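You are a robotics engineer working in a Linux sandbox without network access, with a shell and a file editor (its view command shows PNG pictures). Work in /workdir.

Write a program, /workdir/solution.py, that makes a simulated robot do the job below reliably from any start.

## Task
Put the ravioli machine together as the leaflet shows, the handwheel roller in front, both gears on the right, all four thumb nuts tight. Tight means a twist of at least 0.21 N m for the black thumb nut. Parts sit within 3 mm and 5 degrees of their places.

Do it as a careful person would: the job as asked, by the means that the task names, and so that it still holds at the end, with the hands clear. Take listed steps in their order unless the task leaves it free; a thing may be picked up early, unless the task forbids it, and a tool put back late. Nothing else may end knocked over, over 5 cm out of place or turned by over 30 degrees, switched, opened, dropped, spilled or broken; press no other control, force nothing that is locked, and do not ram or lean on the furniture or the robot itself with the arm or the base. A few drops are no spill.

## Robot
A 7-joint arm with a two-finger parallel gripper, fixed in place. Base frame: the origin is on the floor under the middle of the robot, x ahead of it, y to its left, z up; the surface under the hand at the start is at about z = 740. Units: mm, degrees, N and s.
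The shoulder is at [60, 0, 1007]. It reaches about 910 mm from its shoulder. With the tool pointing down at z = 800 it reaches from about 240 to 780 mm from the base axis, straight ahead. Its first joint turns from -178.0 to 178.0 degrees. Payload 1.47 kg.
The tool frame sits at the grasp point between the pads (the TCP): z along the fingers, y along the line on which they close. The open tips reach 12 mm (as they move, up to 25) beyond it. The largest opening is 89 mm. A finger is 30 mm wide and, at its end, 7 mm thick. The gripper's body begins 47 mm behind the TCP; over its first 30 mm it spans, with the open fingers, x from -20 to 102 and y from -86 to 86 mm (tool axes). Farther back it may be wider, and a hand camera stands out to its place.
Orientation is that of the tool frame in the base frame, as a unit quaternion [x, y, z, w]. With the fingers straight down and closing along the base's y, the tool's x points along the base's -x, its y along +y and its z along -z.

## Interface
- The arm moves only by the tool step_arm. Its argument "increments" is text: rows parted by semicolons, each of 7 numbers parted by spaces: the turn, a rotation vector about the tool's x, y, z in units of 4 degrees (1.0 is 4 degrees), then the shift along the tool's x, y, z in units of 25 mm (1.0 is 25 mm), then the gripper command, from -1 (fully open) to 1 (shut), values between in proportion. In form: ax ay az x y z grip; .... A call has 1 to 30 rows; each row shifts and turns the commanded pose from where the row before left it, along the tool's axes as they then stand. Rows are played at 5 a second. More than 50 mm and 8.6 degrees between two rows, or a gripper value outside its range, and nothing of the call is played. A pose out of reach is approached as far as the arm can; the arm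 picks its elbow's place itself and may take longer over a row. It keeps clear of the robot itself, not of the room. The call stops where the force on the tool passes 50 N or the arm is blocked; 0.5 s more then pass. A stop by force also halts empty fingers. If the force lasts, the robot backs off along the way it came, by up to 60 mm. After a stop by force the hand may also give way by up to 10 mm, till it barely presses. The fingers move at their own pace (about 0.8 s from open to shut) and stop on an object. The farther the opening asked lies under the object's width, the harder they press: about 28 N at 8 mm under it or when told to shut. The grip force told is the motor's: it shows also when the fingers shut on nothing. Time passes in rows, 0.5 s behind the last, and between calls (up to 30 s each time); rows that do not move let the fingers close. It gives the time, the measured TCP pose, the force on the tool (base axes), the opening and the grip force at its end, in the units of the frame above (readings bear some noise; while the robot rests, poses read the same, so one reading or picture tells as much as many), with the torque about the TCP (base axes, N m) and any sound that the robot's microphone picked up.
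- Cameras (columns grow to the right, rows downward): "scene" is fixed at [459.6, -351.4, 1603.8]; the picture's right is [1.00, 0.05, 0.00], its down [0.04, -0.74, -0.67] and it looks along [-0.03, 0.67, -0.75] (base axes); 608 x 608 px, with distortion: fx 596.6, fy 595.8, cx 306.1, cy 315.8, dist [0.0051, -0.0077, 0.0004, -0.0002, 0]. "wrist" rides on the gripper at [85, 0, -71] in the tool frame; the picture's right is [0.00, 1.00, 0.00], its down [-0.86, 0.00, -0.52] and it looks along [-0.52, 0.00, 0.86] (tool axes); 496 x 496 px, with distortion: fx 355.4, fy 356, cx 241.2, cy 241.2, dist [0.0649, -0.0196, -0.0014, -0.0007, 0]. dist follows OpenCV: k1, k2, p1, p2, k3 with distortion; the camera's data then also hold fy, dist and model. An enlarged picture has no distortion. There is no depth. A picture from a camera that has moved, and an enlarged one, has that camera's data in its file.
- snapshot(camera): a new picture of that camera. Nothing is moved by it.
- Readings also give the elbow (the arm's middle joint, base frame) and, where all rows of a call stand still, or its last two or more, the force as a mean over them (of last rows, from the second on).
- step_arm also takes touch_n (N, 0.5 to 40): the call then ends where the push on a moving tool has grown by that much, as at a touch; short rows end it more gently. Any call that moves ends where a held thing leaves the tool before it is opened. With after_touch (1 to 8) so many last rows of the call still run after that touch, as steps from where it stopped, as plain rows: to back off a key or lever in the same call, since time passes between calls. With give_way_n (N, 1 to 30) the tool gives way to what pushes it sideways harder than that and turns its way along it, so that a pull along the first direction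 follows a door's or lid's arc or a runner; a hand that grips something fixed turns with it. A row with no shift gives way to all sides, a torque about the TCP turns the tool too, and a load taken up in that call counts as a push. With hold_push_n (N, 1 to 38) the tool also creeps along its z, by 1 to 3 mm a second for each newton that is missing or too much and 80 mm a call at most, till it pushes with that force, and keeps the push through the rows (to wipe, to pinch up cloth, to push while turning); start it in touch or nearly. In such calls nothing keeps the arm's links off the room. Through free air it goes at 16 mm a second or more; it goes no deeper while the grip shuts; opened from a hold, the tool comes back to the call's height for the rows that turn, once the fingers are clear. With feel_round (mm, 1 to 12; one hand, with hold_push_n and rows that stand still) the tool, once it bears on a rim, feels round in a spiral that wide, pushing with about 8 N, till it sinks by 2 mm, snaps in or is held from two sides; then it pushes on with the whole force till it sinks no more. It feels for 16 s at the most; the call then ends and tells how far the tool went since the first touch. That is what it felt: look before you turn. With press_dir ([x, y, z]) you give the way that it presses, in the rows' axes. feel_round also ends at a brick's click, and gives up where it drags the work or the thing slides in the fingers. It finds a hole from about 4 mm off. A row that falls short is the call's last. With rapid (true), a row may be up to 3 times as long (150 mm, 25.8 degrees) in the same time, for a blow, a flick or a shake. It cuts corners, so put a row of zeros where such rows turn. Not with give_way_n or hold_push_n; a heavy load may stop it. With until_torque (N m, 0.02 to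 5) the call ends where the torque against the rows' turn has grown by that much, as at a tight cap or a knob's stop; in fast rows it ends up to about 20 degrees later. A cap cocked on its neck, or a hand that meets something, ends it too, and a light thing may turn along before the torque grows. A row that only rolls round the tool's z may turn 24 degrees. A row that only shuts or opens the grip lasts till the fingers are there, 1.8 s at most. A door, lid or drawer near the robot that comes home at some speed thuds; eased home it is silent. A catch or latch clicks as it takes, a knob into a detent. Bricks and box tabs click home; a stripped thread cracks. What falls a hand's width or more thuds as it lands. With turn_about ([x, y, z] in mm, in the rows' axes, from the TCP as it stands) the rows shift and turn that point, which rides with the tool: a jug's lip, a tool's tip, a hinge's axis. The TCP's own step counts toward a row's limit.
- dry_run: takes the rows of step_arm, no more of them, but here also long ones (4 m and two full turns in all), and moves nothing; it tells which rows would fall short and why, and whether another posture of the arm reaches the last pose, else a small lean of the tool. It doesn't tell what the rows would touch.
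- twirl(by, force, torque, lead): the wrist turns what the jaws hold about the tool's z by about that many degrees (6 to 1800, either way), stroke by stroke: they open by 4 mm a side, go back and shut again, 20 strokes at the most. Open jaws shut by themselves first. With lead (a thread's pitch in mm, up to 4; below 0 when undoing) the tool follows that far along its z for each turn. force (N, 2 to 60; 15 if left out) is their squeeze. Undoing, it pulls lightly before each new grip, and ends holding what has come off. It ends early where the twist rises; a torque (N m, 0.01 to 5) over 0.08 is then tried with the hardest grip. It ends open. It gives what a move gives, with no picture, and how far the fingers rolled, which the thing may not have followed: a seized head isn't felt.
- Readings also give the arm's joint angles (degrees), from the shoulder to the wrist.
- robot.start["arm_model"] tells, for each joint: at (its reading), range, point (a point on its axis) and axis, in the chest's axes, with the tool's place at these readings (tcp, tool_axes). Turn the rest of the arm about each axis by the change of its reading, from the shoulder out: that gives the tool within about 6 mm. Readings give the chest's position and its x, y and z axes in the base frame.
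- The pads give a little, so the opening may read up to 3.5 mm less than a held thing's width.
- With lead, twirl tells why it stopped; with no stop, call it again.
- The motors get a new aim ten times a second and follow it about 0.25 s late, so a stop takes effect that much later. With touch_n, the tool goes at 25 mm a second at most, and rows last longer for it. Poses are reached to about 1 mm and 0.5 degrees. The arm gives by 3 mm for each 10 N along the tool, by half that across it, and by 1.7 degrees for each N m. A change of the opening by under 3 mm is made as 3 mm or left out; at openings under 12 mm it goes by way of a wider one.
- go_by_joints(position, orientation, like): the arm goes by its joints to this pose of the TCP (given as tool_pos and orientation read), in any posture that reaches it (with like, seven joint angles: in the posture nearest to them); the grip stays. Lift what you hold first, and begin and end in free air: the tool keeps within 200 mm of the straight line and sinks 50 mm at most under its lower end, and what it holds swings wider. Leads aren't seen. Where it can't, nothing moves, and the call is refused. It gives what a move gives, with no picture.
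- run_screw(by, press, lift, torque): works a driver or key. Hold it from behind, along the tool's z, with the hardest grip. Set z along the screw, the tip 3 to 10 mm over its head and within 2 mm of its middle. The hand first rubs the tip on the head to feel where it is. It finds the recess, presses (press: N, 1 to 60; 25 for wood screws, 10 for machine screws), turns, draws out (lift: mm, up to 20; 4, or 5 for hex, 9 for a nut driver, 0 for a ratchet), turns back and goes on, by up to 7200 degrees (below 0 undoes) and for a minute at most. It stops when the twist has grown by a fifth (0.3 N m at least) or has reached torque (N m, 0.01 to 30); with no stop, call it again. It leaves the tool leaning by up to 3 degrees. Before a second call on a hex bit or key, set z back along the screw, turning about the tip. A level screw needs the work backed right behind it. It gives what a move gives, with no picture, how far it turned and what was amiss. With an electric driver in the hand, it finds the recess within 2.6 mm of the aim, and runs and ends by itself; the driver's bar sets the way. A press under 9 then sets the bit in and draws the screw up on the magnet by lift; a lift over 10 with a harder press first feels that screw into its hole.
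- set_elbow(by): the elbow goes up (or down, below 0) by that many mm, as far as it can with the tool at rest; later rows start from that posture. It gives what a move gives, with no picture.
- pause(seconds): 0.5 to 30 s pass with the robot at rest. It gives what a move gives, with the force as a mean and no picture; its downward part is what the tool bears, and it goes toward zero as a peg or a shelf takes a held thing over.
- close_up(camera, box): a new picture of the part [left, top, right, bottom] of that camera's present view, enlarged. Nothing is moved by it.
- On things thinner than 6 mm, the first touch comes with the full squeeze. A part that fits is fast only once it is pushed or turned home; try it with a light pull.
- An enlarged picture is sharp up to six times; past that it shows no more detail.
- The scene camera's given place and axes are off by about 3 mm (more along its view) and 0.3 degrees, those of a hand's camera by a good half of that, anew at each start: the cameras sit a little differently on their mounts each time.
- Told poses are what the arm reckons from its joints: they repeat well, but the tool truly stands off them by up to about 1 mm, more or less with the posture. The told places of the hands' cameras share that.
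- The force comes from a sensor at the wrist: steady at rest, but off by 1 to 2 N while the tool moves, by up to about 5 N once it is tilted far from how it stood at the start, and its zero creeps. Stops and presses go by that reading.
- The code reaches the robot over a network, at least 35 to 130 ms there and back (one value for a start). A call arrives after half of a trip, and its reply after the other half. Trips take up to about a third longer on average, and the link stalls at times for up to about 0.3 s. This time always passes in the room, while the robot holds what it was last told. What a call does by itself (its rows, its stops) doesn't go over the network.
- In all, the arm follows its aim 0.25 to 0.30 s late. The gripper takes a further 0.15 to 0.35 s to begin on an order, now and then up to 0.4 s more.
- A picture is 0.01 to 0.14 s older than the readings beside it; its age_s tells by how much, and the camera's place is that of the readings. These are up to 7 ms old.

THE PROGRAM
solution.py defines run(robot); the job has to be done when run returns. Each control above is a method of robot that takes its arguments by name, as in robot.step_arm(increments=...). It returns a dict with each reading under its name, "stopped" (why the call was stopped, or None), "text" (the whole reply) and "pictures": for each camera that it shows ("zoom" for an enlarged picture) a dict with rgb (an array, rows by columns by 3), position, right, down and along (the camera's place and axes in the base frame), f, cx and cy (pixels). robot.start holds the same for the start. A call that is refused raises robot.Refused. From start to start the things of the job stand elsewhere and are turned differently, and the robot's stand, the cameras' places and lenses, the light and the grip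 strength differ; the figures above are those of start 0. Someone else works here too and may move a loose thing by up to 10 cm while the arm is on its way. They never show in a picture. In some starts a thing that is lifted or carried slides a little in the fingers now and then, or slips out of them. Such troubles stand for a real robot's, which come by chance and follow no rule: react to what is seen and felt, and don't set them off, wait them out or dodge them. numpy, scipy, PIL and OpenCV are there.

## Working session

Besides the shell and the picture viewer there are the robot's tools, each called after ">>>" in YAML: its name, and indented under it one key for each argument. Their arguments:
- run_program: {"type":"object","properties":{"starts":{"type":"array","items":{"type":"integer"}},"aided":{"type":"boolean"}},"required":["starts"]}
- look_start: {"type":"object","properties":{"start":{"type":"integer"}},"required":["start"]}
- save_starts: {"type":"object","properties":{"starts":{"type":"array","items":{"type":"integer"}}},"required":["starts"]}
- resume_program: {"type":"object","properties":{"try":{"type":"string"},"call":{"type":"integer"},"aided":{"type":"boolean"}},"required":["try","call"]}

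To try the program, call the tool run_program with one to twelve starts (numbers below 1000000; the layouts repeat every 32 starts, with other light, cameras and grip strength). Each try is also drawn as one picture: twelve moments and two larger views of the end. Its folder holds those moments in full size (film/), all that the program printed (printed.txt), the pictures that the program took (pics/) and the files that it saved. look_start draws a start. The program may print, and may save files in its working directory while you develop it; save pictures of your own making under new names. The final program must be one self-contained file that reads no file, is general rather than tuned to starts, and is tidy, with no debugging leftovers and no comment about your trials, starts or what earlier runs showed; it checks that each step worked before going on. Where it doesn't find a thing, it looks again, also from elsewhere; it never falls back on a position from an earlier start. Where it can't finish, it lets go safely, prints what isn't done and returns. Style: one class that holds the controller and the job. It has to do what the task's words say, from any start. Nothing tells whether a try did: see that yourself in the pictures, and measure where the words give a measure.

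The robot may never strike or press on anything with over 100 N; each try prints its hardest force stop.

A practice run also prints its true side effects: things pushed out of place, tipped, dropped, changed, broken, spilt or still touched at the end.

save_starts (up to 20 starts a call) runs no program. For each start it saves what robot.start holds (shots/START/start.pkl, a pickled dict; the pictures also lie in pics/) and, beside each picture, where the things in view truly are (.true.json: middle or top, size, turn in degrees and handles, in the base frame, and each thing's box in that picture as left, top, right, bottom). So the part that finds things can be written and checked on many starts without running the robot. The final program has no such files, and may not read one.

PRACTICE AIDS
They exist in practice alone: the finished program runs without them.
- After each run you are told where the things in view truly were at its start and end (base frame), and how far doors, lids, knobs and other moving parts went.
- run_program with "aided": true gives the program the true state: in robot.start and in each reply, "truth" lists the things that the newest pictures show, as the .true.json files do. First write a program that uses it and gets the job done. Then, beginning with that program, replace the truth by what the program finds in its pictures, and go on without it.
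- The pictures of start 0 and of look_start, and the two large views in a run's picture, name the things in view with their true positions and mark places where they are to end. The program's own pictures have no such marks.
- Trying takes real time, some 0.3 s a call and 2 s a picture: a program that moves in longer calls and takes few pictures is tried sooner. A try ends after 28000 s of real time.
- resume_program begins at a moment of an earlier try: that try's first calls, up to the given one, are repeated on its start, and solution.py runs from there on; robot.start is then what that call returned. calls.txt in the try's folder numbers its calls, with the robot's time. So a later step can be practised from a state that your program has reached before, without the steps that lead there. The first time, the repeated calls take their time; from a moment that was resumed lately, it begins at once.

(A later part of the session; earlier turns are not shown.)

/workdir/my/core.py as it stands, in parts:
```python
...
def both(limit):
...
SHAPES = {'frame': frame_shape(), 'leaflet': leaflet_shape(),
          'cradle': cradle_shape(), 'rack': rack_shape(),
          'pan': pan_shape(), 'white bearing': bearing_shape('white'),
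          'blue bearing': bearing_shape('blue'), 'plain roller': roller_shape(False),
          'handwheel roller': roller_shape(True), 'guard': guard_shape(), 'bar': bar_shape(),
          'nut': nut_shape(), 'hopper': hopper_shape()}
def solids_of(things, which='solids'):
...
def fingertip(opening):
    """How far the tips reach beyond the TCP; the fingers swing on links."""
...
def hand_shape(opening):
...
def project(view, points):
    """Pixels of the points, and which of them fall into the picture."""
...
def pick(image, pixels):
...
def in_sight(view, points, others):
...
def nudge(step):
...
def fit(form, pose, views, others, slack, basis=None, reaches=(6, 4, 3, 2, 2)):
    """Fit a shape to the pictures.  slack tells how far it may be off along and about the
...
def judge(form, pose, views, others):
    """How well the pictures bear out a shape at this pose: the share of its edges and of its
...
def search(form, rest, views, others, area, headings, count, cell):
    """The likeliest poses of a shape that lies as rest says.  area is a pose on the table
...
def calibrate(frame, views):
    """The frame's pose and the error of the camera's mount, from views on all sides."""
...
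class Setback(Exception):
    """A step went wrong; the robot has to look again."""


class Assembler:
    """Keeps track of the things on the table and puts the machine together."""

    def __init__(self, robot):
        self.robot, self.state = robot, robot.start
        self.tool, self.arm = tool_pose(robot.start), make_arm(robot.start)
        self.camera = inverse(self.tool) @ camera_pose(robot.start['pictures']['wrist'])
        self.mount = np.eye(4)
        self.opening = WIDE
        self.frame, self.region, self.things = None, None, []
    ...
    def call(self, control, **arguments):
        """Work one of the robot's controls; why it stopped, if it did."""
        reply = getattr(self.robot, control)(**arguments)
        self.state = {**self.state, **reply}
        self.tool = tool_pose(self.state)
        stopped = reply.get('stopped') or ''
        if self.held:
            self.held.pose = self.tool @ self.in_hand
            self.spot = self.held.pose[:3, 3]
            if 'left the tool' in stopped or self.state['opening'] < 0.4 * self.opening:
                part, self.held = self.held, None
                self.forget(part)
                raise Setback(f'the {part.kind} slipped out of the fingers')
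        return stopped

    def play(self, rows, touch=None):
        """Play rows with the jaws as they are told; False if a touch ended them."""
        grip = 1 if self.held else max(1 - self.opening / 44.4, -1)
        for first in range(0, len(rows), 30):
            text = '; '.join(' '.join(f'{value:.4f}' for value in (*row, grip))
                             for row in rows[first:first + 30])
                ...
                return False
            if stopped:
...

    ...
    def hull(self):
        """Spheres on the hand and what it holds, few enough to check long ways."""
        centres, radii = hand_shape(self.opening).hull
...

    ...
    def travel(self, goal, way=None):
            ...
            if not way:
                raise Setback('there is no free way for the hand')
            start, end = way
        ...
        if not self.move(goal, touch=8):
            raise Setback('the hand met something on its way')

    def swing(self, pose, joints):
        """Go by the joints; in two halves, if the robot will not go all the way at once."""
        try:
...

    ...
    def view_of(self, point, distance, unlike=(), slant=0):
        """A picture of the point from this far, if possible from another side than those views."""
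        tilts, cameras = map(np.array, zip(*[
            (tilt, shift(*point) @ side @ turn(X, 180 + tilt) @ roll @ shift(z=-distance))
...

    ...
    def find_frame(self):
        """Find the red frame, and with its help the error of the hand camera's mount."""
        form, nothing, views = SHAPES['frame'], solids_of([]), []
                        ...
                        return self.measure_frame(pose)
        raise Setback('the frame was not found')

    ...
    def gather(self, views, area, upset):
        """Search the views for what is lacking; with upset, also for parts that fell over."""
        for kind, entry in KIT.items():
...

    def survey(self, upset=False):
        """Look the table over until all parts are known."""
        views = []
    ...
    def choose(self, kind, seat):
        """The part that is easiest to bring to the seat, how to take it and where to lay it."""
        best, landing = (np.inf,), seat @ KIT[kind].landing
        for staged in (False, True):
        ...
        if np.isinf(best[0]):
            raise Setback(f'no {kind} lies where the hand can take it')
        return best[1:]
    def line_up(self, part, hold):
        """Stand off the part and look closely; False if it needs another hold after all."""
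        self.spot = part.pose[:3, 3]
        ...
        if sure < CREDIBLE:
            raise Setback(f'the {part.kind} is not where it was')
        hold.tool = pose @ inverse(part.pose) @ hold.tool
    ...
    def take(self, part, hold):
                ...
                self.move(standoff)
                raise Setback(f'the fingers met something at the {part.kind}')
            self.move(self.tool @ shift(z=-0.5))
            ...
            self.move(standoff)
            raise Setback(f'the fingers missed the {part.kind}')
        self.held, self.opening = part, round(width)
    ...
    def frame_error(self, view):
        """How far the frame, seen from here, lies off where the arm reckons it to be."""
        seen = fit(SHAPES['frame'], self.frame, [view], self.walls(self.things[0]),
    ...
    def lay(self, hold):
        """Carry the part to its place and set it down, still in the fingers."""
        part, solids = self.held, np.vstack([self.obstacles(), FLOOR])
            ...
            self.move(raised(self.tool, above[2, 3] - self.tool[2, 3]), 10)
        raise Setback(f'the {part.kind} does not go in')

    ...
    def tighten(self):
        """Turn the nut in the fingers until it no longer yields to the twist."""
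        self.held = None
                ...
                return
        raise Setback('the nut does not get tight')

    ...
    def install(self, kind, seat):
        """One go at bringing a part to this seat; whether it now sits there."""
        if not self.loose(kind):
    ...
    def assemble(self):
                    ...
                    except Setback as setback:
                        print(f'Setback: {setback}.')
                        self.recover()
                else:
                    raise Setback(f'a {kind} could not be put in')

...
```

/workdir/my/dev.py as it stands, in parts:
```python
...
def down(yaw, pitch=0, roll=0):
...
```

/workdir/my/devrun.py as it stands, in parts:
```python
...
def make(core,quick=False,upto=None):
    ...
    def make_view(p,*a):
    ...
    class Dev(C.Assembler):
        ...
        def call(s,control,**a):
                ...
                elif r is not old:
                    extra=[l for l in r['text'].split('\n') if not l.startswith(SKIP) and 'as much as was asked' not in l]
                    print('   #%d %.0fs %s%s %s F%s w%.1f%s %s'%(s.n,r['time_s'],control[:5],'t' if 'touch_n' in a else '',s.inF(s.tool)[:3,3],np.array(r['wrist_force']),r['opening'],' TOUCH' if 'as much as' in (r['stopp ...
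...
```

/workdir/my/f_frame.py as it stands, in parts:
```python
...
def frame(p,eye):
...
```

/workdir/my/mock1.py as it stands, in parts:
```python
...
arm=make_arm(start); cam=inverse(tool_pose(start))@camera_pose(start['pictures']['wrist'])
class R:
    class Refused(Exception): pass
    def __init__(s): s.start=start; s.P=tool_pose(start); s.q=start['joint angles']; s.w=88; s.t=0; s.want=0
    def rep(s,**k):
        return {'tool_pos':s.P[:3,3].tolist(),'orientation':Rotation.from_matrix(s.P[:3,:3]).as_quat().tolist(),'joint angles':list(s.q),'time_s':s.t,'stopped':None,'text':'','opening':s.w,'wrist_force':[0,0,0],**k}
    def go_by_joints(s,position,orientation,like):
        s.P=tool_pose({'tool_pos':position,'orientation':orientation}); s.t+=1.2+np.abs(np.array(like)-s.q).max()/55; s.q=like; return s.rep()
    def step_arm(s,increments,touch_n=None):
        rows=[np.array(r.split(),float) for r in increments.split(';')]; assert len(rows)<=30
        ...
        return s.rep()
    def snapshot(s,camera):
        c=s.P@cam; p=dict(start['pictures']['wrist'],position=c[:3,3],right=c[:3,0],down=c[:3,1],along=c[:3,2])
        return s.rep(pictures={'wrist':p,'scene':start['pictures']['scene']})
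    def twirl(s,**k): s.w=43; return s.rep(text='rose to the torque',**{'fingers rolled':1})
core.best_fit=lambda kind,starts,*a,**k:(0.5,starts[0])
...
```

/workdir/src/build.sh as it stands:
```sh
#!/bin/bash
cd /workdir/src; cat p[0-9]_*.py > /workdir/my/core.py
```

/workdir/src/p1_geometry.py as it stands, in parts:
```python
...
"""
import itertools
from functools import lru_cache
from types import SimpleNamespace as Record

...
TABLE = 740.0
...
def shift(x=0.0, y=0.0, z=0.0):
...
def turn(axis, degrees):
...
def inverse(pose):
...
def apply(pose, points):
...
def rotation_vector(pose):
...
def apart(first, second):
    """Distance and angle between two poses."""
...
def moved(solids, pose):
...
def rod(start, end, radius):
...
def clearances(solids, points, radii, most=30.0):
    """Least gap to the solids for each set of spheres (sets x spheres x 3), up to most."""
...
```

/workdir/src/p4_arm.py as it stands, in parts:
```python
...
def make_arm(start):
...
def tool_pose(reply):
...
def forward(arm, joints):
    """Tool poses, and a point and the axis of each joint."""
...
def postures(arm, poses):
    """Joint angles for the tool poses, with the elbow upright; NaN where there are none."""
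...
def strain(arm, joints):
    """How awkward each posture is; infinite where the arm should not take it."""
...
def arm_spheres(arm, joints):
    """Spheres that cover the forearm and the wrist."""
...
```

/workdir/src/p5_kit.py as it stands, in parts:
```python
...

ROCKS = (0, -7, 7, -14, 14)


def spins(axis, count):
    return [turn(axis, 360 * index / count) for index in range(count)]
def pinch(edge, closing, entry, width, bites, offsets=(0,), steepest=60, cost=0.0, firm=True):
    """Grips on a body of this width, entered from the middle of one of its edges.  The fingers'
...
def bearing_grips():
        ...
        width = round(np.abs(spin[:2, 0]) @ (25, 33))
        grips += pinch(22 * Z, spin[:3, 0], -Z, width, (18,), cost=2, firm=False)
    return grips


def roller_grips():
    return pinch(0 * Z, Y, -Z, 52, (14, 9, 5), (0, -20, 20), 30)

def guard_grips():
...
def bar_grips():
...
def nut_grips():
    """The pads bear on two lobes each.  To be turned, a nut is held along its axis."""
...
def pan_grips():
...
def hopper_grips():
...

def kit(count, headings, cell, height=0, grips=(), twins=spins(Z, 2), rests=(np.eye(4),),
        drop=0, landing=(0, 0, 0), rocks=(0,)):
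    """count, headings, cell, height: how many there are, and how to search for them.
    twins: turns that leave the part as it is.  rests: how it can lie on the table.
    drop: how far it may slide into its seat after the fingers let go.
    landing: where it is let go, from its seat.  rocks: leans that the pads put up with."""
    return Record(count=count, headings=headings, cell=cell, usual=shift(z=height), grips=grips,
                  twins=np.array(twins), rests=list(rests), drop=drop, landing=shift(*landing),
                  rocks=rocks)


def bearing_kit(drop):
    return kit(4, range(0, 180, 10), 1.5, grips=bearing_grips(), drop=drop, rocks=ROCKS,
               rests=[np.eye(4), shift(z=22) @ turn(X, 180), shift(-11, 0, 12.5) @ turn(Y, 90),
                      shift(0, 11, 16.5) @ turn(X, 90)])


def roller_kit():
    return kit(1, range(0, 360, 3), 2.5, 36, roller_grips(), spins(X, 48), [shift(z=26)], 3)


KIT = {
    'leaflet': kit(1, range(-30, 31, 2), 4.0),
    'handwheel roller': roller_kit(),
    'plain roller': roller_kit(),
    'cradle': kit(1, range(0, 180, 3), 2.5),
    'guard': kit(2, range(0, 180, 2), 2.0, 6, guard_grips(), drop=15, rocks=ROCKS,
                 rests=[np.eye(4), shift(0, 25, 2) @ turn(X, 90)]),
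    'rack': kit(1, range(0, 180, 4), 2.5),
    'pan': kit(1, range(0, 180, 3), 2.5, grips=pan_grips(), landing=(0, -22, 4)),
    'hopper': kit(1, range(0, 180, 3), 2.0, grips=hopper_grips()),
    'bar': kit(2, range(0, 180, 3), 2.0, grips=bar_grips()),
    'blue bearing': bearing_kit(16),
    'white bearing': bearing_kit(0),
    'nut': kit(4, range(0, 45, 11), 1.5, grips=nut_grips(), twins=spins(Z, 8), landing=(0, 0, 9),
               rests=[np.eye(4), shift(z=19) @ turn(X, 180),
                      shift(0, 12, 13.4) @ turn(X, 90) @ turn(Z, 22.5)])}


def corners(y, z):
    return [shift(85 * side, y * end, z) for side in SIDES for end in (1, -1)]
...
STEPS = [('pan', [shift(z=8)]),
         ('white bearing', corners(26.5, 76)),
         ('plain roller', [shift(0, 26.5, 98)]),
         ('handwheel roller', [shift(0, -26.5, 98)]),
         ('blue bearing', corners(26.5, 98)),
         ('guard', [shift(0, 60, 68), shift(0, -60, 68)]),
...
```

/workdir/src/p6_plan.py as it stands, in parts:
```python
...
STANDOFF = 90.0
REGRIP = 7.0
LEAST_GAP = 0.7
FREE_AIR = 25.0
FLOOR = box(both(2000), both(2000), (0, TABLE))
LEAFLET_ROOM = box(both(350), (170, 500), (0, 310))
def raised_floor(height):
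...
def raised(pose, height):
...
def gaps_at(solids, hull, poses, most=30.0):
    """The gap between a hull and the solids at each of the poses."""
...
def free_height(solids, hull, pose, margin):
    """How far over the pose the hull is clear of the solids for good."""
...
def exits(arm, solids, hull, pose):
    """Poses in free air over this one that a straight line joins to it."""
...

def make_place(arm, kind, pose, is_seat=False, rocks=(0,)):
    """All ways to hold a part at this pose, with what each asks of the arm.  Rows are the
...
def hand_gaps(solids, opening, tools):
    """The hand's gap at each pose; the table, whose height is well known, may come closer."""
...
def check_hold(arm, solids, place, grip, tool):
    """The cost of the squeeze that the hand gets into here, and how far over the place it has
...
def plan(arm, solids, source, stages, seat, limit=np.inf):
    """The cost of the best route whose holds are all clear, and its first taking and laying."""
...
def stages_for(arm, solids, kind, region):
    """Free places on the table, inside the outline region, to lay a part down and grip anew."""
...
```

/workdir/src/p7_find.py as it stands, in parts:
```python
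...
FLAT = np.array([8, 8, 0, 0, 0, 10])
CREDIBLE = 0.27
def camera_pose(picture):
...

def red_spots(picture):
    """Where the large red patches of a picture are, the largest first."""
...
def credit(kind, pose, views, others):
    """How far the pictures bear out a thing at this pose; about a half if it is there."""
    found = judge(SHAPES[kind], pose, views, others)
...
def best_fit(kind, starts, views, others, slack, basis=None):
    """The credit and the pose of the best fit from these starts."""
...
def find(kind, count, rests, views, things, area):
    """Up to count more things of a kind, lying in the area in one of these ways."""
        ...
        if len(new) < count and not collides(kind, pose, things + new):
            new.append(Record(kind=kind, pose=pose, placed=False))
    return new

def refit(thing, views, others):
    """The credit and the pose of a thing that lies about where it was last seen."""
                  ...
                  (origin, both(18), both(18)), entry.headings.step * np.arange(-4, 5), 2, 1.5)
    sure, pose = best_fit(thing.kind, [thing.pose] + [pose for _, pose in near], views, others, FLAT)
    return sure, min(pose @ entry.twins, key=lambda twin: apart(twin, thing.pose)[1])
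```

```bash
cd /workdir/src; cp p8_job.py /tmp/p8_old.py; python3 - <<'E'
import re
def sub(path,a,b,cnt=1):
    s=open(path).read(); assert a in s,(path,a); open(path,'w').write(s.replace(a,b,cnt))
# kit
sub('p5_kit.py','''        grips += pinch(22 * Z, spin[:3, 0], -Z, width, (18,), cost=2, firm=False)
''','''        grips += pinch(22 * Z, spin[:3, 0], -Z, width, (18,), cost=2, firm=False)
    for (closing, width), rock in itertools.product(((X, 25), (Y, 33)), (-14, -7, 7, 14)):
        lean = turn(np.cross(closing, Z), rock)[:3, :3]
        grips += pinch(15 * Z + lean @ (7 * Z), lean @ closing, lean @ -Z, width + abs(rock) // 6,
                       (14,), steepest=45, cost=abs(rock) / 3, firm=False)
''')
sub('p5_kit.py','grips=bearing_grips(), drop=drop, rocks=ROCKS,','grips=bearing_grips(), drop=drop,')
sub('p5_kit.py','ROCKS = (0, -7, 7, -14, 14)\n\n\n','')
sub('p5_kit.py',"drop=15, rocks=ROCKS,","drop=15, rocks=(0, -4, 4, -8, 8, -11, 11, -14, 14),")
# find
sub('p7_find.py','''def refit(thing, views, others):''','''def slid_along(pose, views, others):
    """A guard, moved lengthwise to where its top edge shows yellow."""
    steps = np.arange(-130.0, 130)
    edge = apply(pose, steps[:, None] * X + 49.5 * Z)
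    yellow = sum(in_sight(view, edge, others)
                 * (pick(view.colours['yellow'], project(view, edge)[0][:, None])[:, 0] - 0.5)
                 for view in views)
    match = np.convolve(yellow, np.ones(152), 'valid')
    return pose @ shift(steps[match.argmax()] + 75.5)


def refit(thing, views, others):''')
sub('p7_find.py','''    sure, pose = best_fit(thing.kind, [thing.pose] + [pose for _, pose in near], views, others, FLAT)
''','''    starts = [thing.pose] + [pose for _, pose in near]
    sure, pose = best_fit(thing.kind, starts, views, others, FLAT)
    if thing.kind == 'guard' and len(views) == 1:
        sure, pose = best_fit('guard', [slid_along(pose, views, others)], views, others, FLAT)
''')
E
cat > p8_job.py <<'E'


# ---------------------------------------------------------------------------
# The job

WIDE = 88
TIGHT = 0.32
THREAD = 1.25
# Where to look for the parts, round by round, in the frame's axes.
SURVEY = [[(-440, 0), (-220, 0), (0, -110), (220, 0), (440, 0)],
          [(-330, 130), (0, 150), (330, 130), (330, -150), (-330, -150)],
          [(-550, -80), (-150, 100), (-100, -180), (150, 60), (550, -80)]]
DITHERS = [(0, 0), (0, 0), (0, 3), (0, -3)]


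class Setback(Exception):
    """A step went wrong; the robot has to look again."""


class Assembler:
    """Keeps track of the things on the table and puts the machine together."""

    def __init__(self, robot):
        self.robot, self.state = robot, robot.start
        self.tool, self.arm = tool_pose(robot.start), make_arm(robot.start)
        self.camera = inverse(self.tool) @ camera_pose(robot.start['pictures']['wrist'])
        self.mount = np.eye(4)
        self.opening, self.squeeze = WIDE, 0
        self.frame, self.region, self.things = None, None, []
        self.unseen = raised_floor(280)
        self.held, self.in_hand, self.way_back = None, None, None
        self.spot = self.tool[:3, 3]
        self.dice = np.random.default_rng(0)

    # -- Moving -------------------------------------------------------------

    def call(self, control, **arguments):
        """Work one of the robot's controls; why it stopped, if it did."""
        reply = getattr(self.robot, control)(**arguments)
        self.state = {**self.state, **reply}
        self.tool = tool_pose(self.state)
        stopped = reply.get('stopped') or ''
        if self.held:
            self.held.pose = self.tool @ self.in_hand
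            self.spot = self.held.pose[:3, 3]
            empty = self.state['opening'] < self.opening - 0.6 * self.squeeze
            if empty or 'left the tool' in stopped:
                part, self.held = self.held, None
                self.opening, self.squeeze = self.opening - self.squeeze, 0
                self.forget(part)
                raise Setback(f'the {part.kind} slipped out of the fingers')
        return stopped

    def step(self, rows, **options):
        grip = max(1 - (self.opening - self.squeeze) / 44.4, -1)
        text = '; '.join(' '.join(f'{value:.4f}' for value in (*row, grip)) for row in rows)
        return self.call('step_arm', increments=text, **options)

    def move(self, *goals, stride=25.0, touch=None):
        """Move in straight lines, stride mm a row; False if a touch ended that."""
        rows = []
        for start, goal in zip((self.tool, *goals), goals):
            change = inverse(start) @ goal
            way, spin = change[:3, 3], rotation_vector(change)
            count = int(max(np.linalg.norm(way) / stride, np.linalg.norm(spin) / 5)) + 1
            rows += [np.r_[spin / 4, way @ turn(spin, index / count)[:3, :3] / 25] / count
                     for index in range(count)]
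        rows.append(np.zeros(6))
        for first in range(0, len(rows), 30):
            stopped = self.step(rows[first:first + 30], **({'touch_n': touch} if touch else {}))
            if touch and 'as much as was asked' in stopped:
                return False
            if stopped:
                raise Setback(stopped)
        return True

    def set_jaws(self, opening):
        if opening != self.opening or self.squeeze:
            self.held, self.opening, self.squeeze = None, opening, 0
            self.step([np.zeros(6)])

    def obstacles(self, without=None):
        things = [thing for thing in self.things if thing is not self.held and thing is not without]
        column = rod((*self.arm.shoulder[:2], 0), self.arm.shoulder + 70 * Z, 110)
        return np.vstack([solids_of(things), self.unseen, column])

    def hull(self, opening):
        """Spheres on the hand and what it holds, few enough to check long ways."""
        centres, radii = hand_shape(opening).hull
        if self.held:
            more = SHAPES[self.held.kind].hull
            centres = np.vstack([centres, apply(self.in_hand, more[0])])
            radii = np.r_[radii, more[1]]
        return centres[::3], radii[::3]

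    def travel(self, goal):
        """Go to the goal: out into free air, across by the joints, and in again."""
        distance, angle = apart(self.tool, goal)
        if distance > 15 or angle > 10:
            solids, hull = np.vstack([self.obstacles(), FLOOR]), self.hull(self.opening)
            way = way_between(self.arm, solids, hull, self.tool, goal, self.state['joint angles'])
            if not way:
                raise Setback('there is no free way for the hand')
            start, end = way
            if start.length:
                self.move(start.pose)
            self.swing(end.pose, end.joints)
            if not end.length:
                return
        if not self.move(goal, touch=8):
            raise Setback('the hand met something on its way')

    def swing(self, pose, joints):
        """Go by the joints; in two halves, if the robot will not go all the way at once."""
        try:
            stopped = self.call('go_by_joints', position=pose[:3, 3].tolist(), like=joints.tolist(),
                                orientation=Rotation.from_matrix(pose[:3, :3]).as_quat().tolist())
        except self.robot.Refused as refusal:
            halfway = (joints + self.state['joint angles']) / 2
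            if np.abs(joints - halfway).max() < 15:
                raise Setback(str(refusal)) from refusal
            self.swing(forward(self.arm, halfway[None])[0][0], halfway)
            self.swing(pose, joints)
        else:
            if stopped:
                raise Setback(stopped)

    # -- Looking ------------------------------------------------------------

    def look(self):
        self.call('snapshot', camera='wrist')
        picture = self.state['pictures']['wrist']
        fingers = hand_shape(max(round(self.state['opening']), 0)).solids[6:]
        return make_view(picture, camera_pose(picture) @ self.mount, moved(fingers, self.tool))

    def view_of(self, point, distance, unlike=(), slant=0):
        """A picture of the point from this far, if possible from another side than those views.
        The list is empty if the camera cannot get there."""
        tilts, cameras = map(np.array, zip(*[
            (tilt, shift(*point) @ side @ turn(X, 180 + tilt) @ roll @ shift(z=-distance))
            for tilt in (0, 12, 24, 36, 48) for side in spins(Z, 8 if tilt else 1)
            for roll in spins(Z, 12)]))
        tools = cameras @ inverse(self.camera)
        joints = postures(self.arm, tools)
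        cost = (strain(self.arm, joints) + np.abs(tilts - slant) / 12
                + np.nan_to_num(np.abs(joints - self.state['joint angles']).max(1)) / 150)
        for view in unlike:
            steps = inverse(view.camera) @ cameras
            cost += 3 * np.exp(-(np.linalg.norm(rotation_vector(steps), axis=1) / 60) ** 2)
            cost += 3 * np.exp(-(np.linalg.norm(steps[:, :3, 3], axis=1) / 120) ** 2)
        gaps = gaps_at(np.vstack([self.obstacles(), FLOOR]), self.hull(WIDE), tools)
        cost[gaps < FREE_AIR] = np.inf
        for index in np.argsort(cost)[:min(8, np.isfinite(cost).sum())]:
            with suppress(Setback):
                self.travel(tools[index])
                self.set_jaws(WIDE)
                return [self.look()]
        return []

    def walls(self, without):
        return solids_of([thing for thing in self.things if thing is not without], 'walls')

    def forget(self, thing):
        self.things = [other for other in self.things if other is not thing]

    def lacking(self, kind):
        return KIT[kind].count - sum(thing.kind == kind for thing in self.things)

    def loose(self, kind):
        return [thing for thing in self.things if thing.kind == kind and not thing.placed]

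    def find_frame(self):
        """Find the red frame, and with its help the error of the hand camera's mount."""
        form, nothing, views = SHAPES['frame'], solids_of([]), []
        for _ in range(3):
            self.call('snapshot', camera='scene')
            for spot in red_spots(self.state['pictures']['scene']):
                for view in self.view_of(spot, 430, views):
                    views.append(view)
                    area = (shift(*spot[:2], TABLE), both(110), both(110))
                    found = search(form, np.eye(4), [view], nothing, area, range(0, 180, 4), 1, 3)
                    sure, pose = best_fit('frame', [found[0][1]], [view], nothing, 2 * FLAT)
                    if sure > CREDIBLE:
                        self.measure_frame(pose)
                        return
        raise Setback('the frame was not found')

    def measure_frame(self, pose):
        if (pose[:3, 3] - self.arm.shoulder) @ pose[:3, 1] < 0:
            pose = pose @ turn(Z, 180)
        self.unseen = np.vstack([raised_floor(150), moved(LEAFLET_ROOM, pose)])
        views = []
        for _ in range(4):
            views += self.view_of(apply(pose, 70 * Z), 310, views, slant=20)
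        if not views:
            raise Setback('the frame cannot be seen from near by')
        self.frame, self.mount = calibrate(pose, views)
        self.things = [make_thing('frame', self.frame, placed=True)]

    def gather(self, views, area, upset):
        """Search the views for what is lacking; with upset, also for parts that fell over."""
        for kind, entry in KIT.items():
            if views and self.lacking(kind):
                within = (self.frame, both(220), (120, 330)) if kind == 'leaflet' else area
                rests = [entry.usual] + (entry.rests if upset else [])
                self.things += find(kind, self.lacking(kind), rests, views, self.things, within)
        return not any(self.lacking(kind) for kind, _ in STEPS)

    def survey(self, upset=False):
        """Look the table over until all parts are known."""
        views = []
        for spots in SURVEY:
            for x, y in spots:
                views += self.view_of(apply(self.frame, (x, y, 0)), 430)
            if self.gather(views, (self.frame, both(680), (-270, 280)), upset):
                break
        self.unseen = moved(LEAFLET_ROOM, self.frame)[:self.lacking('leaflet')]

    def review(self, spot):
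        """Look again at the parts around this spot, and for what has gone from there."""
        spot, views = np.r_[spot[:2], TABLE + 10], []
        for reach, distance, slant in ((130, 330, 10), (220, 380, 25)):
            for _ in range(2):
                views += self.view_of(spot, distance, views, slant)
            for part in [part for kind, _ in STEPS for part in self.loose(kind)]:
                others = self.walls(part)
                if (np.linalg.norm(part.pose[:3, 3] - spot) < 160
                        and judge(SHAPES[part.kind], part.pose, views, others).seen > 0.6):
                    sure, part.pose = refit(part, views, others)
                    if sure < CREDIBLE:
                        self.forget(part)
            if self.gather(views, (shift(*spot[:2], TABLE), both(reach), both(reach)), True):
                return

    def frame_error(self, view):
        """How far the frame, seen from here, lies off where the arm reckons it to be."""
        seen = fit(SHAPES['frame'], self.frame, [view], self.walls(self.things[0]),
                   np.array([1, 1, 0.5, 0, 0, 0.2]), reaches=(4, 3, 2, 2))
        return seen @ inverse(self.frame)

    def sight_held(self, view):
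        """See whether the part has slid down or turned between the pads."""
        kind, pose, others = self.held.kind, self.held.pose, self.walls(self.held)
        upright = turn(Y, np.degrees(np.arctan2(-self.tool[2, 0], -self.tool[2, 2])))
        pads = self.tool @ shift(z=18) @ upright
        size = np.abs(apply(inverse(pads) @ pose, SHAPES[kind].points)).max()
        slack = np.array([0.1, 0.1, 1, 0.1, 20 / size, 0.1])
        least = CREDIBLE / 2
        for starts in ([pose], [raised(pose, -sag) for sag in (-3, 3, 6, 9)],
                       [pads @ nudge(np.array([x, 0, z, 0, tilt, 0]) * (1, 1, 1, 1, 150 / size, 1))
                        @ inverse(pads) @ pose
                        for x in (-4, 0, 4) for z in (0, 4) for tilt in (-1, 0, 1)]):
            sure, seen = best_fit(kind, starts, [view], others, slack, pads)
            if sure > least:
                least, self.held.pose, self.in_hand = 1.25 * sure, seen, inverse(self.tool) @ seen
            slack[0] = 0.1 if starts[0] is pose else 0.5

    def sits(self, part, seat):
        """Whether the part is seen on its seat.  If not, it is noted as seen, or as lost."""
        views, error = [self.look()], None
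        for _ in range(3):
            error = self.frame_error(views[-1])
            sure, pose = seat_fit(part.kind, error @ seat, views, self.walls(part))
            part.pose = inverse(error) @ pose
            if sure > CREDIBLE and on_seat(part.pose, seat):
                part.pose, part.placed = seat, True
                return True
            if len(views) < 3:
                views += self.view_of(seat[:3, 3], 270, views, slant=30)
        if sure < CREDIBLE:
            self.forget(part)
        return False

    # -- Taking and laying --------------------------------------------------

    def choose(self, parts, seat, doubt):
        """The part that is easiest to bring to the seat, how to take it and where to lay it.
        The more doubt there is, the likelier another grip than the best is tried."""
        kind = parts[0].kind
        best, landing = (np.inf,), seat @ KIT[kind].landing
        for staged in (False, True):
            for part in parts:
                solids = self.obstacles(part)
                source = make_place(self.arm, kind, part.pose, rocks=KIT[kind].rocks)
                source.cost += doubt * self.dice.random(source.cost.shape)
                stages = stages_for(self.arm, solids, kind, self.region) if staged else []
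                route = plan(self.arm, solids, source, stages,
                             make_place(self.arm, kind, landing, is_seat=True), best[0])
                if route[0] < best[0]:
                    best = (*route, part)
            if best[0] < 2 * REGRIP:
                break
        if np.isinf(best[0]):
            raise Setback(f'no {kind} lies where the hand can take it')
        return best[1:]

    def line_up(self, part, hold):
        """Stand off the part and look closely; False if it needs another hold after all."""
        self.spot = part.pose[:3, 3]
        self.set_jaws(min(hold.opening, self.opening))
        self.travel(hold.tool @ shift(z=-STANDOFF))
        self.set_jaws(hold.opening)
        sure, pose = refit(part, [self.look()], self.walls(part))
        if sure < CREDIBLE:
            raise Setback(f'the {part.kind} is not where it was')
        hold.tool = pose @ inverse(part.pose) @ hold.tool
        (distance, angle), part.pose = apart(part.pose, pose), pose
        place = Record(kind=part.kind, pose=pose, is_seat=False)
        return (distance < 8 and angle < 9 and np.isfinite(
            check_hold(self.arm, self.obstacles(part), place, hold.grip, hold.tool)[0]))

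    def take(self, part, hold):
        """Go in from the standoff and shut the fingers on the part."""
        standoff = hold.tool @ shift(z=-STANDOFF)
        if not self.move(standoff, hold.tool, touch=6):
            if apart(self.tool, hold.tool)[0] > 2.5:
                self.move(standoff)
                raise Setback(f'the fingers met something at the {part.kind}')
            self.move(self.tool @ shift(z=-0.5))
        x, _, z = (inverse(self.tool) @ hold.tool)[:3, 3]
        self.set_jaws(0)
        width, expected = self.state['opening'], hold.grip.width
        if not 0.5 * expected < width < expected + 4 or hold.grip.firm and width < expected - 4:
            self.set_jaws(hold.opening)
            self.move(standoff)
            raise Setback(f'the fingers missed the {part.kind}')
        self.held, self.opening, self.way_back = part, round(width), hold
        self.squeeze = KIT[part.kind].squeeze if hold.grip.firm else self.opening
        self.squeeze = min(self.squeeze, self.opening)
        self.in_hand = shift(x, 0, z) @ inverse(hold.grip.tool)

    def lower(self, above, goal, deepest):
        """Feel down to the goal, and round for the way in where the part bears on a rim."""
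        self.move(above, deepest, stride=3, touch=6)
        for _ in range(2):
            if self.tool[2, 3] > goal[2, 3] + 4:
                self.step([np.zeros(6)] * 3, hold_push_n=8, feel_round=4,
                          press_dir=(-self.tool[2, :3]).tolist())
                too_deep = deepest[2, 3] - self.tool[2, 3]
                if too_deep > 1.5:
                    self.move(raised(self.tool, too_deep), stride=5)
        return self.tool[2, 3] <= goal[2, 3] + 4

    def lay(self, hold):
        """Carry the part to its place and set it down, still in the fingers."""
        part, solids = self.held, np.vstack([self.obstacles(), FLOOR])
        place = hold.tool @ inverse(hold.grip.tool)
        hover = max(free_height(solids, SHAPES[part.kind].hull, place, 11), hold.drop + 15)
        self.travel(raised(hold.tool, hover))
        self.squeeze = min(max(self.squeeze, 8), self.opening)
        for x, y in DITHERS:
            view = self.look()
            self.sight_held(view)
            error = self.frame_error(view) if hold.is_seat else np.eye(4)
            goal = shift(*self.frame[:3, :2] @ (x, y)) @ error @ place @ inverse(self.in_hand)
            sag = np.clip(goal[2, 3] - hold.tool[2, 3], 0, 10)
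            above = raised(goal, hover - sag)
            if self.lower(above, raised(goal, hold.drop), raised(goal, (hold.drop or -1.5) - sag)):
                return place
            self.move(raised(self.tool, above[2, 3] - self.tool[2, 3]), stride=10)
        raise Setback(f'the {part.kind} does not go in')

    def let_go(self, opening):
        self.set_jaws(opening)
        self.move(self.tool @ shift(z=-STANDOFF), stride=15)

    def put_down(self):
        """Lay what the hand holds back where it was; failing that, on what is under it."""
        part = self.held
        try:
            part.pose = self.lay(self.way_back)
        except Setback:
            if self.held:
                self.move(raised(self.tool, TABLE - self.tool[2, 3]), stride=5, touch=6)
        self.let_go(self.way_back.opening)

    # -- The steps ----------------------------------------------------------

    def fingertip_at(self, tips, start, part, touch):
        """Bring the shut fingers straight down to a point of the part, from start mm over it."""
        self.set_jaws(0)
        tools = np.array([shift(*tips) @ turn(Z, rotation_vector(self.frame)[2] + heading)
                          @ turn(X, 180) @ shift(z=-fingertip(0)) for heading in (-90, 90)])
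        cost = strain(self.arm, postures(self.arm, tools))
        cost[hand_gaps(self.obstacles(part), 0, tools) < LEAST_GAP] = np.inf
        if np.isinf(cost.min()):
            raise Setback(f'the fingers cannot get at the {part.kind}')
        self.travel(raised(tools[cost.argmin()], start))
        self.move(tools[cost.argmin()], stride=3, touch=touch)

    def push_home(self, part, seat):
        """With a fingertip: the pan slides in from the front, all else goes down."""
        if part.kind == 'pan':
            self.fingertip_at(apply(self.frame, (0, 22, 17)), 25, part, 8)
            self.move(shift(*35.5 * self.frame[:3, 1]) @ self.tool, stride=4, touch=8)
            self.move(shift(*-8 * self.frame[:3, 1]) @ self.tool)
            self.move(raised(self.tool, 150))
        else:
            high = part.pose[2, 3] - seat[2, 3]
            self.fingertip_at(apply(seat, KIT[part.kind].button), high + 15, part, 15)
            self.move(raised(self.tool, STANDOFF))

    def tighten(self):
        """Turn the nut in the fingers until it no longer yields to the twist."""
        self.held, self.opening, self.squeeze = None, self.opening + 8, 0
        for _ in range(7):
            self.call('twirl', by=1800, force=15, torque=TIGHT, lead=THREAD)
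            if 'rose to the torque' in self.state['text'] and self.state['fingers rolled'] < 30:
                return True
        return False

    def install(self, kind, seat, doubt):
        """One go at bringing a part to this seat; whether it now sits there."""
        if not self.loose(kind):
            self.survey(upset=True)
        there = [part for part in self.loose(kind) if over_seat(part.pose, seat)]
        if there and not there[0].pushed and (kind == 'pan' or KIT[kind].button):
            there[0].pushed = True
            self.push_home(there[0], seat)
            return self.sits(there[0], seat)
        if not self.loose(kind):
            raise Setback(f'a {kind} is missing')
        taking, laying, part = self.choose(there or self.loose(kind), seat, doubt)
        if not self.line_up(part, taking):
            return False
        self.take(part, taking)
        if not (kind == 'nut' and laying.is_seat and over_seat(part.pose, seat, 3)):
            if not self.move(raised(self.tool, 45), touch=20):
                raise Setback(f'the {kind} is caught')
            part.pose, part.pushed = self.lay(laying), False
        tight = kind != 'nut' or not laying.is_seat or self.tighten()
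        self.let_go(max(laying.opening, 43 * (kind == 'nut')))
        if not tight:
            raise Setback('the nut does not get tight')
        if kind == 'pan' and laying.is_seat:
            self.push_home(part, seat)
        if not laying.is_seat or self.sits(part, seat):
            return laying.is_seat
        raise Setback(f'the {kind} does not sit right')

    def recover(self, kind, seat):
        """Free the hand and find out how things lie now."""
        if self.held:
            with suppress(Setback):
                self.put_down()
        if self.lacking(kind) and np.linalg.norm((self.spot - seat[:3, 3])[:2]) < 60:
            views = []
            for _ in range(2):
                views += self.view_of(seat[:3, 3], 270, views, slant=30)
            sure, pose = seat_fit(kind, seat, views, self.walls(None))
            if sure > CREDIBLE:
                self.things.append(make_thing(kind, pose))
        if not any(over_seat(part.pose, seat) for part in self.loose(kind)):
            self.review(self.spot)

    def fill(self, kind, seat):
        """Keep trying until a part of this kind sits on the seat."""
        setbacks = 0
        for _ in range(12):
            try:
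                if self.install(kind, seat, max(setbacks - 1, 0)):
                    return
            except Setback as setback:
                print(f'Setback: {setback}.')
                setbacks += 1
                self.recover(kind, seat)
        raise Setback(f'a {kind} could not be put in')

    def to_do(self):
        return [(kind, self.frame @ seat) for kind, seats in STEPS for seat in seats
                if not any(thing.placed and np.allclose(thing.pose, self.frame @ seat)
                           for thing in self.things)]

    def assemble(self):
        if self.region is None:
            self.find_frame()
            self.survey()
            places = np.float32([thing.pose[:2, 3] for thing in self.things])
            self.region = cv2.convexHull(places)[:, 0]
        for kind, seat in self.to_do():
            self.fill(kind, seat)
        self.view_of(apply(self.frame, 100 * Z), 430)


def run(robot):
    Assembler(robot).assemble()
E
python3 - <<'E'
def sub(path,a,b,cnt=1):
    s=open(path).read(); assert a in s,(path,a); open(path,'w').write(s.replace(a,b,cnt))
sub('p1_geometry.py','import itertools\n','import itertools\nfrom contextlib import suppress\n')
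sub('p6_plan.py','''def make_place(''','''def way_between(arm, solids, hull, pose, goal, joints):
    """The nearest exits from the pose and from the goal that a free swing of the joints links."""
    pairs = itertools.product(exits(arm, solids, hull, pose), exits(arm, solids, hull, goal))
    for start, end in sorted(pairs, key=lambda pair: pair[0].length + pair[1].length):
        roll = joints[6] + (start.joints[6] - joints[6] + 180) % 360 - 180
        first = np.r_[start.joints[:6], roll]
        line = np.linspace(first, end.joints, int(np.abs(end.joints - first).max() / 3) + 2)
        if (end.easy and gaps_at(solids, hull, forward(arm, line)[0]).min() > FREE_AIR - 5
                and clearances(solids, *arm_spheres(arm, line)).min() > 5):
            return start, end
    return None


def make_place(''')
sub('p7_find.py','''def red_spots(''','''def make_thing(kind, pose, placed=False):
    return Record(kind=kind, pose=pose, placed=placed, pushed=False)


def red_spots(''')
sub('p7_find.py',"Record(kind=kind, pose=pose, placed=False))","make_thing(kind, pose))")
open('p7_find.py','a').write('''

def on_seat(pose, seat):
    return np.linalg.norm((pose - seat)[:3, 3]) < 2.5 and pose[2, 2] > np.cos(np.radians(3))


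def over_seat(pose, seat, within=25):
    x, y, z = (pose - seat)[:3, 3]
    return np.hypot(x, y) < within and z > -5 and pose[2, 2] > 0.9


def seat_fit(kind, seat, views, others):
    """The credit and the pose of a part on its seat or, if that is clearly better, off it."""
    slack = np.array([0.15, 0.15, 1.5, 0.5, 0.5, 3])
    spots = [seat @ turn(Z, heading) for heading in (KIT[kind].headings if kind == 'nut' else [0])]
    sure, pose = best_fit(kind, spots, views, others, slack, seat)
    offs = [shift(z=high) for high in (4, 8, 12, 17, 22, 28)]
    if kind == 'pan':
        offs = [shift(y=-out, z=high) for out in (4, 8, 14, 22) for high in (0, 4)]
    if len(views) > 1:
        slack = np.array([2, 2, 3, 3, 3, 3])
    more, other = best_fit(kind, [spot @ off for spot in spots for off in offs], views, others,
                           slack, seat)
    return (more, other) if more > 1.15 * sure else (sure, pose)
''')
s=open('p5_kit.py').read()
a=s.index('def kit(count'); b=s.index('def corners(')
s=s[:a]+'''def kit(count, headings, cell, height=0, grips=(), twins=spins(Z, 2), rests=(np.eye(4),),
        squeeze=8, drop=0, landing=(0, 0, 0), rocks=(0,), button=None):
    """count, headings, cell, height: how many there are, and how to search for them.
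    twins: turns that leave the part as it is.  rests: how it can lie on the table.
    squeeze: how far under its width the jaws are told to go while they carry it.
    drop: how far it may slide into its seat after the fingers let go.
    landing: where it is let go, from its seat.  rocks: leans that the pads straighten out.
    button: where a finger can press it down."""
    return Record(count=count, headings=headings, cell=cell, usual=shift(z=height), grips=grips,
                  twins=np.array(twins), rests=list(rests), squeeze=squeeze, drop=drop,
                  landing=shift(*landing), rocks=rocks, button=button)


def bearing_kit(**more):
    return kit(4, range(0, 180, 10), 1.5, grips=bearing_grips(), squeeze=4, **more,
               rests=[np.eye(4), shift(z=22) @ turn(X, 180), shift(-11, 0, 12.5) @ turn(Y, 90),
                      shift(0, 11, 16.5) @ turn(X, 90)])


def roller_kit():
    return kit(1, range(0, 360, 3), 2.5, 36, roller_grips(), spins(X, 48), [shift(z=26)], drop=3,
               button=(0, 0, 25))


KIT = {
    'leaflet': kit(1, range(-30, 31, 2), 4.0),
    'handwheel roller': roller_kit(),
    'plain roller': roller_kit(),
    'cradle': kit(1, range(0, 180, 3), 2.5),
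    'guard': kit(2, range(0, 180, 2), 2.0, 6, guard_grips(), drop=15, button=(0, 0, 49),
                 rocks=(0, -4, 4, -8, 8, -11, 11, -14, 14),
                 rests=[np.eye(4), shift(0, 25, 2) @ turn(X, 90)]),
    'rack': kit(1, range(0, 180, 4), 2.5),
    'pan': kit(1, range(0, 180, 3), 2.5, grips=pan_grips(), landing=(0, -22, 4)),
    'hopper': kit(1, range(0, 180, 3), 2.0, grips=hopper_grips()),
    'bar': kit(2, range(0, 180, 3), 2.0, grips=bar_grips(), button=(0, 0, 27)),
    'blue bearing': bearing_kit(drop=16, button=(0, 0, 21)),
    'white bearing': bearing_kit(),
    'nut': kit(4, range(0, 45, 11), 1.5, grips=nut_grips(), twins=spins(Z, 8), squeeze=4,
               landing=(0, 0, 8),
               rests=[np.eye(4), shift(z=19) @ turn(X, 180),
                      shift(0, 12, 13.4) @ turn(X, 90) @ turn(Z, 22.5)])}


'''+s[b:]
open('p5_kit.py','w').write(s)
E
sh build.sh; cat ../my/mock1.py; cat ../my/t10.py
```

```text
import os,sys; sys.path.insert(0,'/workdir/my')
import core, devrun, t10
from core import *
import pickle
n=int(sys.argv[1]); os.makedirs('/tmp/mock',exist_ok=True); os.chdir('/tmp/mock')
start=pickle.load(open(f'/workdir/shots/{n}/start.pkl','rb')); T,F=t10.layout(n); T[0].placed=True
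arm=make_arm(start); cam=inverse(tool_pose(start))@camera_pose(start['pictures']['wrist'])
class R:
    class Refused(Exception): pass
    def __init__(s): s.start=start; s.P=tool_pose(start); s.q=start['joint angles']; s.w=88; s.t=0; s.want=0
    def rep(s,**k):
        return {'tool_pos':s.P[:3,3].tolist(),'orientation':Rotation.from_matrix(s.P[:3,:3]).as_quat().tolist(),'joint angles':list(s.q),'time_s':s.t,'stopped':None,'text':'','opening':s.w,'wrist_force':[0,0,0],**k}
    def go_by_joints(s,position,orientation,like):
        s.P=tool_pose({'tool_pos':position,'orientation':orientation}); s.t+=1.2+np.abs(np.array(like)-s.q).max()/55; s.q=like; return s.rep()
    def step_arm(s,increments,touch_n=None):
        rows=[np.array(r.split(),float) for r in increments.split(';')]; assert len(rows)<=30
        for r in rows:
            assert np.linalg.norm(r[3:6])<=2 and np.linalg.norm(r[:3])*4<=8.6 and abs(r[6])<=1
            s.P=s.P@shift(*r[3:6]*25)@turn(r[:3]*4,1); s.t+=max(0.2,np.linalg.norm(r[3:6]) if touch_n else 0)
        s.w=max(44.4*(1-r[6]),s.want if r[6]==1 else 0); s.t+=0.5
        q=postures(arm,s.P[None])[0]; assert not np.isnan(q).any(); s.q=q
        return s.rep()
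    def snapshot(s,camera):
        c=s.P@cam; p=dict(start['pictures']['wrist'],position=c[:3,3],right=c[:3,0],down=c[:3,1],along=c[:3,2])
        return s.rep(pictures={'wrist':p,'scene':start['pictures']['scene']})
    def twirl(s,**k): s.w=43; return s.rep(text='rose to the torque',**{'fingers rolled':1})
core.best_fit=lambda kind,starts,*a,**k:(0.5,starts[0])
core.refit=lambda thing,*a:(0.5,thing.pose)
core.fit=lambda form,pose,*a,**k:pose
core.calibrate=lambda p,v:(F,np.eye(4))
core.search=lambda *a:[(1,F)]
core.find=lambda kind,count,*a:[t for t in T if t.kind==kind and not any(t is o for o in a[2])]
run=devrun.make(core); r=R(); take=run.Dev.take; fa=run.Dev.let_go
def tk(s,part,hold): r.want=hold.grip.width; take(s,part,hold)
def lg(s,*a): fa(s,*a); r.want=0
run.Dev.take=tk; run.Dev.let_go=lg; run.Dev.note=lambda *a:None
run(r)
"""offline planner test on the detected layouts"""
from data import *
def layout(n):
    T=pickle.load(open(f'/workdir/my/things{n}.pkl','rb')); F=T[0].pose
    T=[Record(kind=t.kind,pose=t.pose,placed=False) for t in T]
    G=[t for t in T if t.kind=='guard']; rack=[t for t in T if t.kind=='rack'][0]
    if apart(G[0].pose,G[1].pose)[0]<20:
        a=inverse(rack.pose)@G[0].pose; G[1].pose=rack.pose@shift(0,-2*a[1,3],0)@a
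    if not [t for t in T if t.kind=='plain roller']:
        h=[t for t in T if t.kind=='handwheel roller'][0]; T.append(Record(kind='plain roller',pose=h.pose@shift(0,80,0),placed=False))
    return T,F
def describe(h):
    z=h.tool[:3,2]; return 'w%d c%.1f tilt%d drop%d'%(h.grip.width,h.grip.cost,np.degrees(np.arccos(-z[2])),h.drop)
def main(n):
    T,F=layout(n); arm=make_arm(pickle.load(open(f'/workdir/shots/{n}/start.pkl','rb')))
    region=cv2.convexHull(np.array([t.pose[:2,3] for t in T],np.float32))[:,0]
    base=rod((60,0,0),(60,0,1100),110)
    for kind,seats in STEPS:
        for seat in seats:
            t0=time.time(); s=''
            for leg in range(4):
                loose=[t for t in T if t.kind==kind and not t.placed]
                if not loose: s+=' NONE'; break
                best=(np.inf,)
                for staged in (0,1):
                    for part in loose:
                        solids=np.vstack([base,solids_of([t for t in T if t is not part])])
                        goal=make_place(arm,kind,F@seat@KIT[kind].landing,True)
                        src=make_place(arm,kind,part.pose,rocks=KIT[kind].rocks)
                        r=plan(arm,solids,src,stages_for(arm,solids,kind,region) if staged else [],goal,best[0])
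                        if r[0]<best[0]: best=(*r,part)
                    if best[0]<25: break
                if len(best)==1: s+=' FAIL'; loose[0].pose=F@seat; loose[0].placed=True; break
                c,take,lay,part=best
                s+=' [%.1f d%d %s -> %s]'%(c,np.linalg.norm(part.pose[:2,3]-(60,0)),describe(take),describe(lay))
                if lay.is_seat: part.pose=F@seat; part.placed=True; break
                part.pose=lay.tool@inverse(lay.grip.tool); s+=' STAGE'
            print(n,kind[:6],'%.1fs'%(time.time()-t0),s,flush=True)
if __name__=='__main__':
    for n in map(int,sys.argv[1:]): main(n)
```

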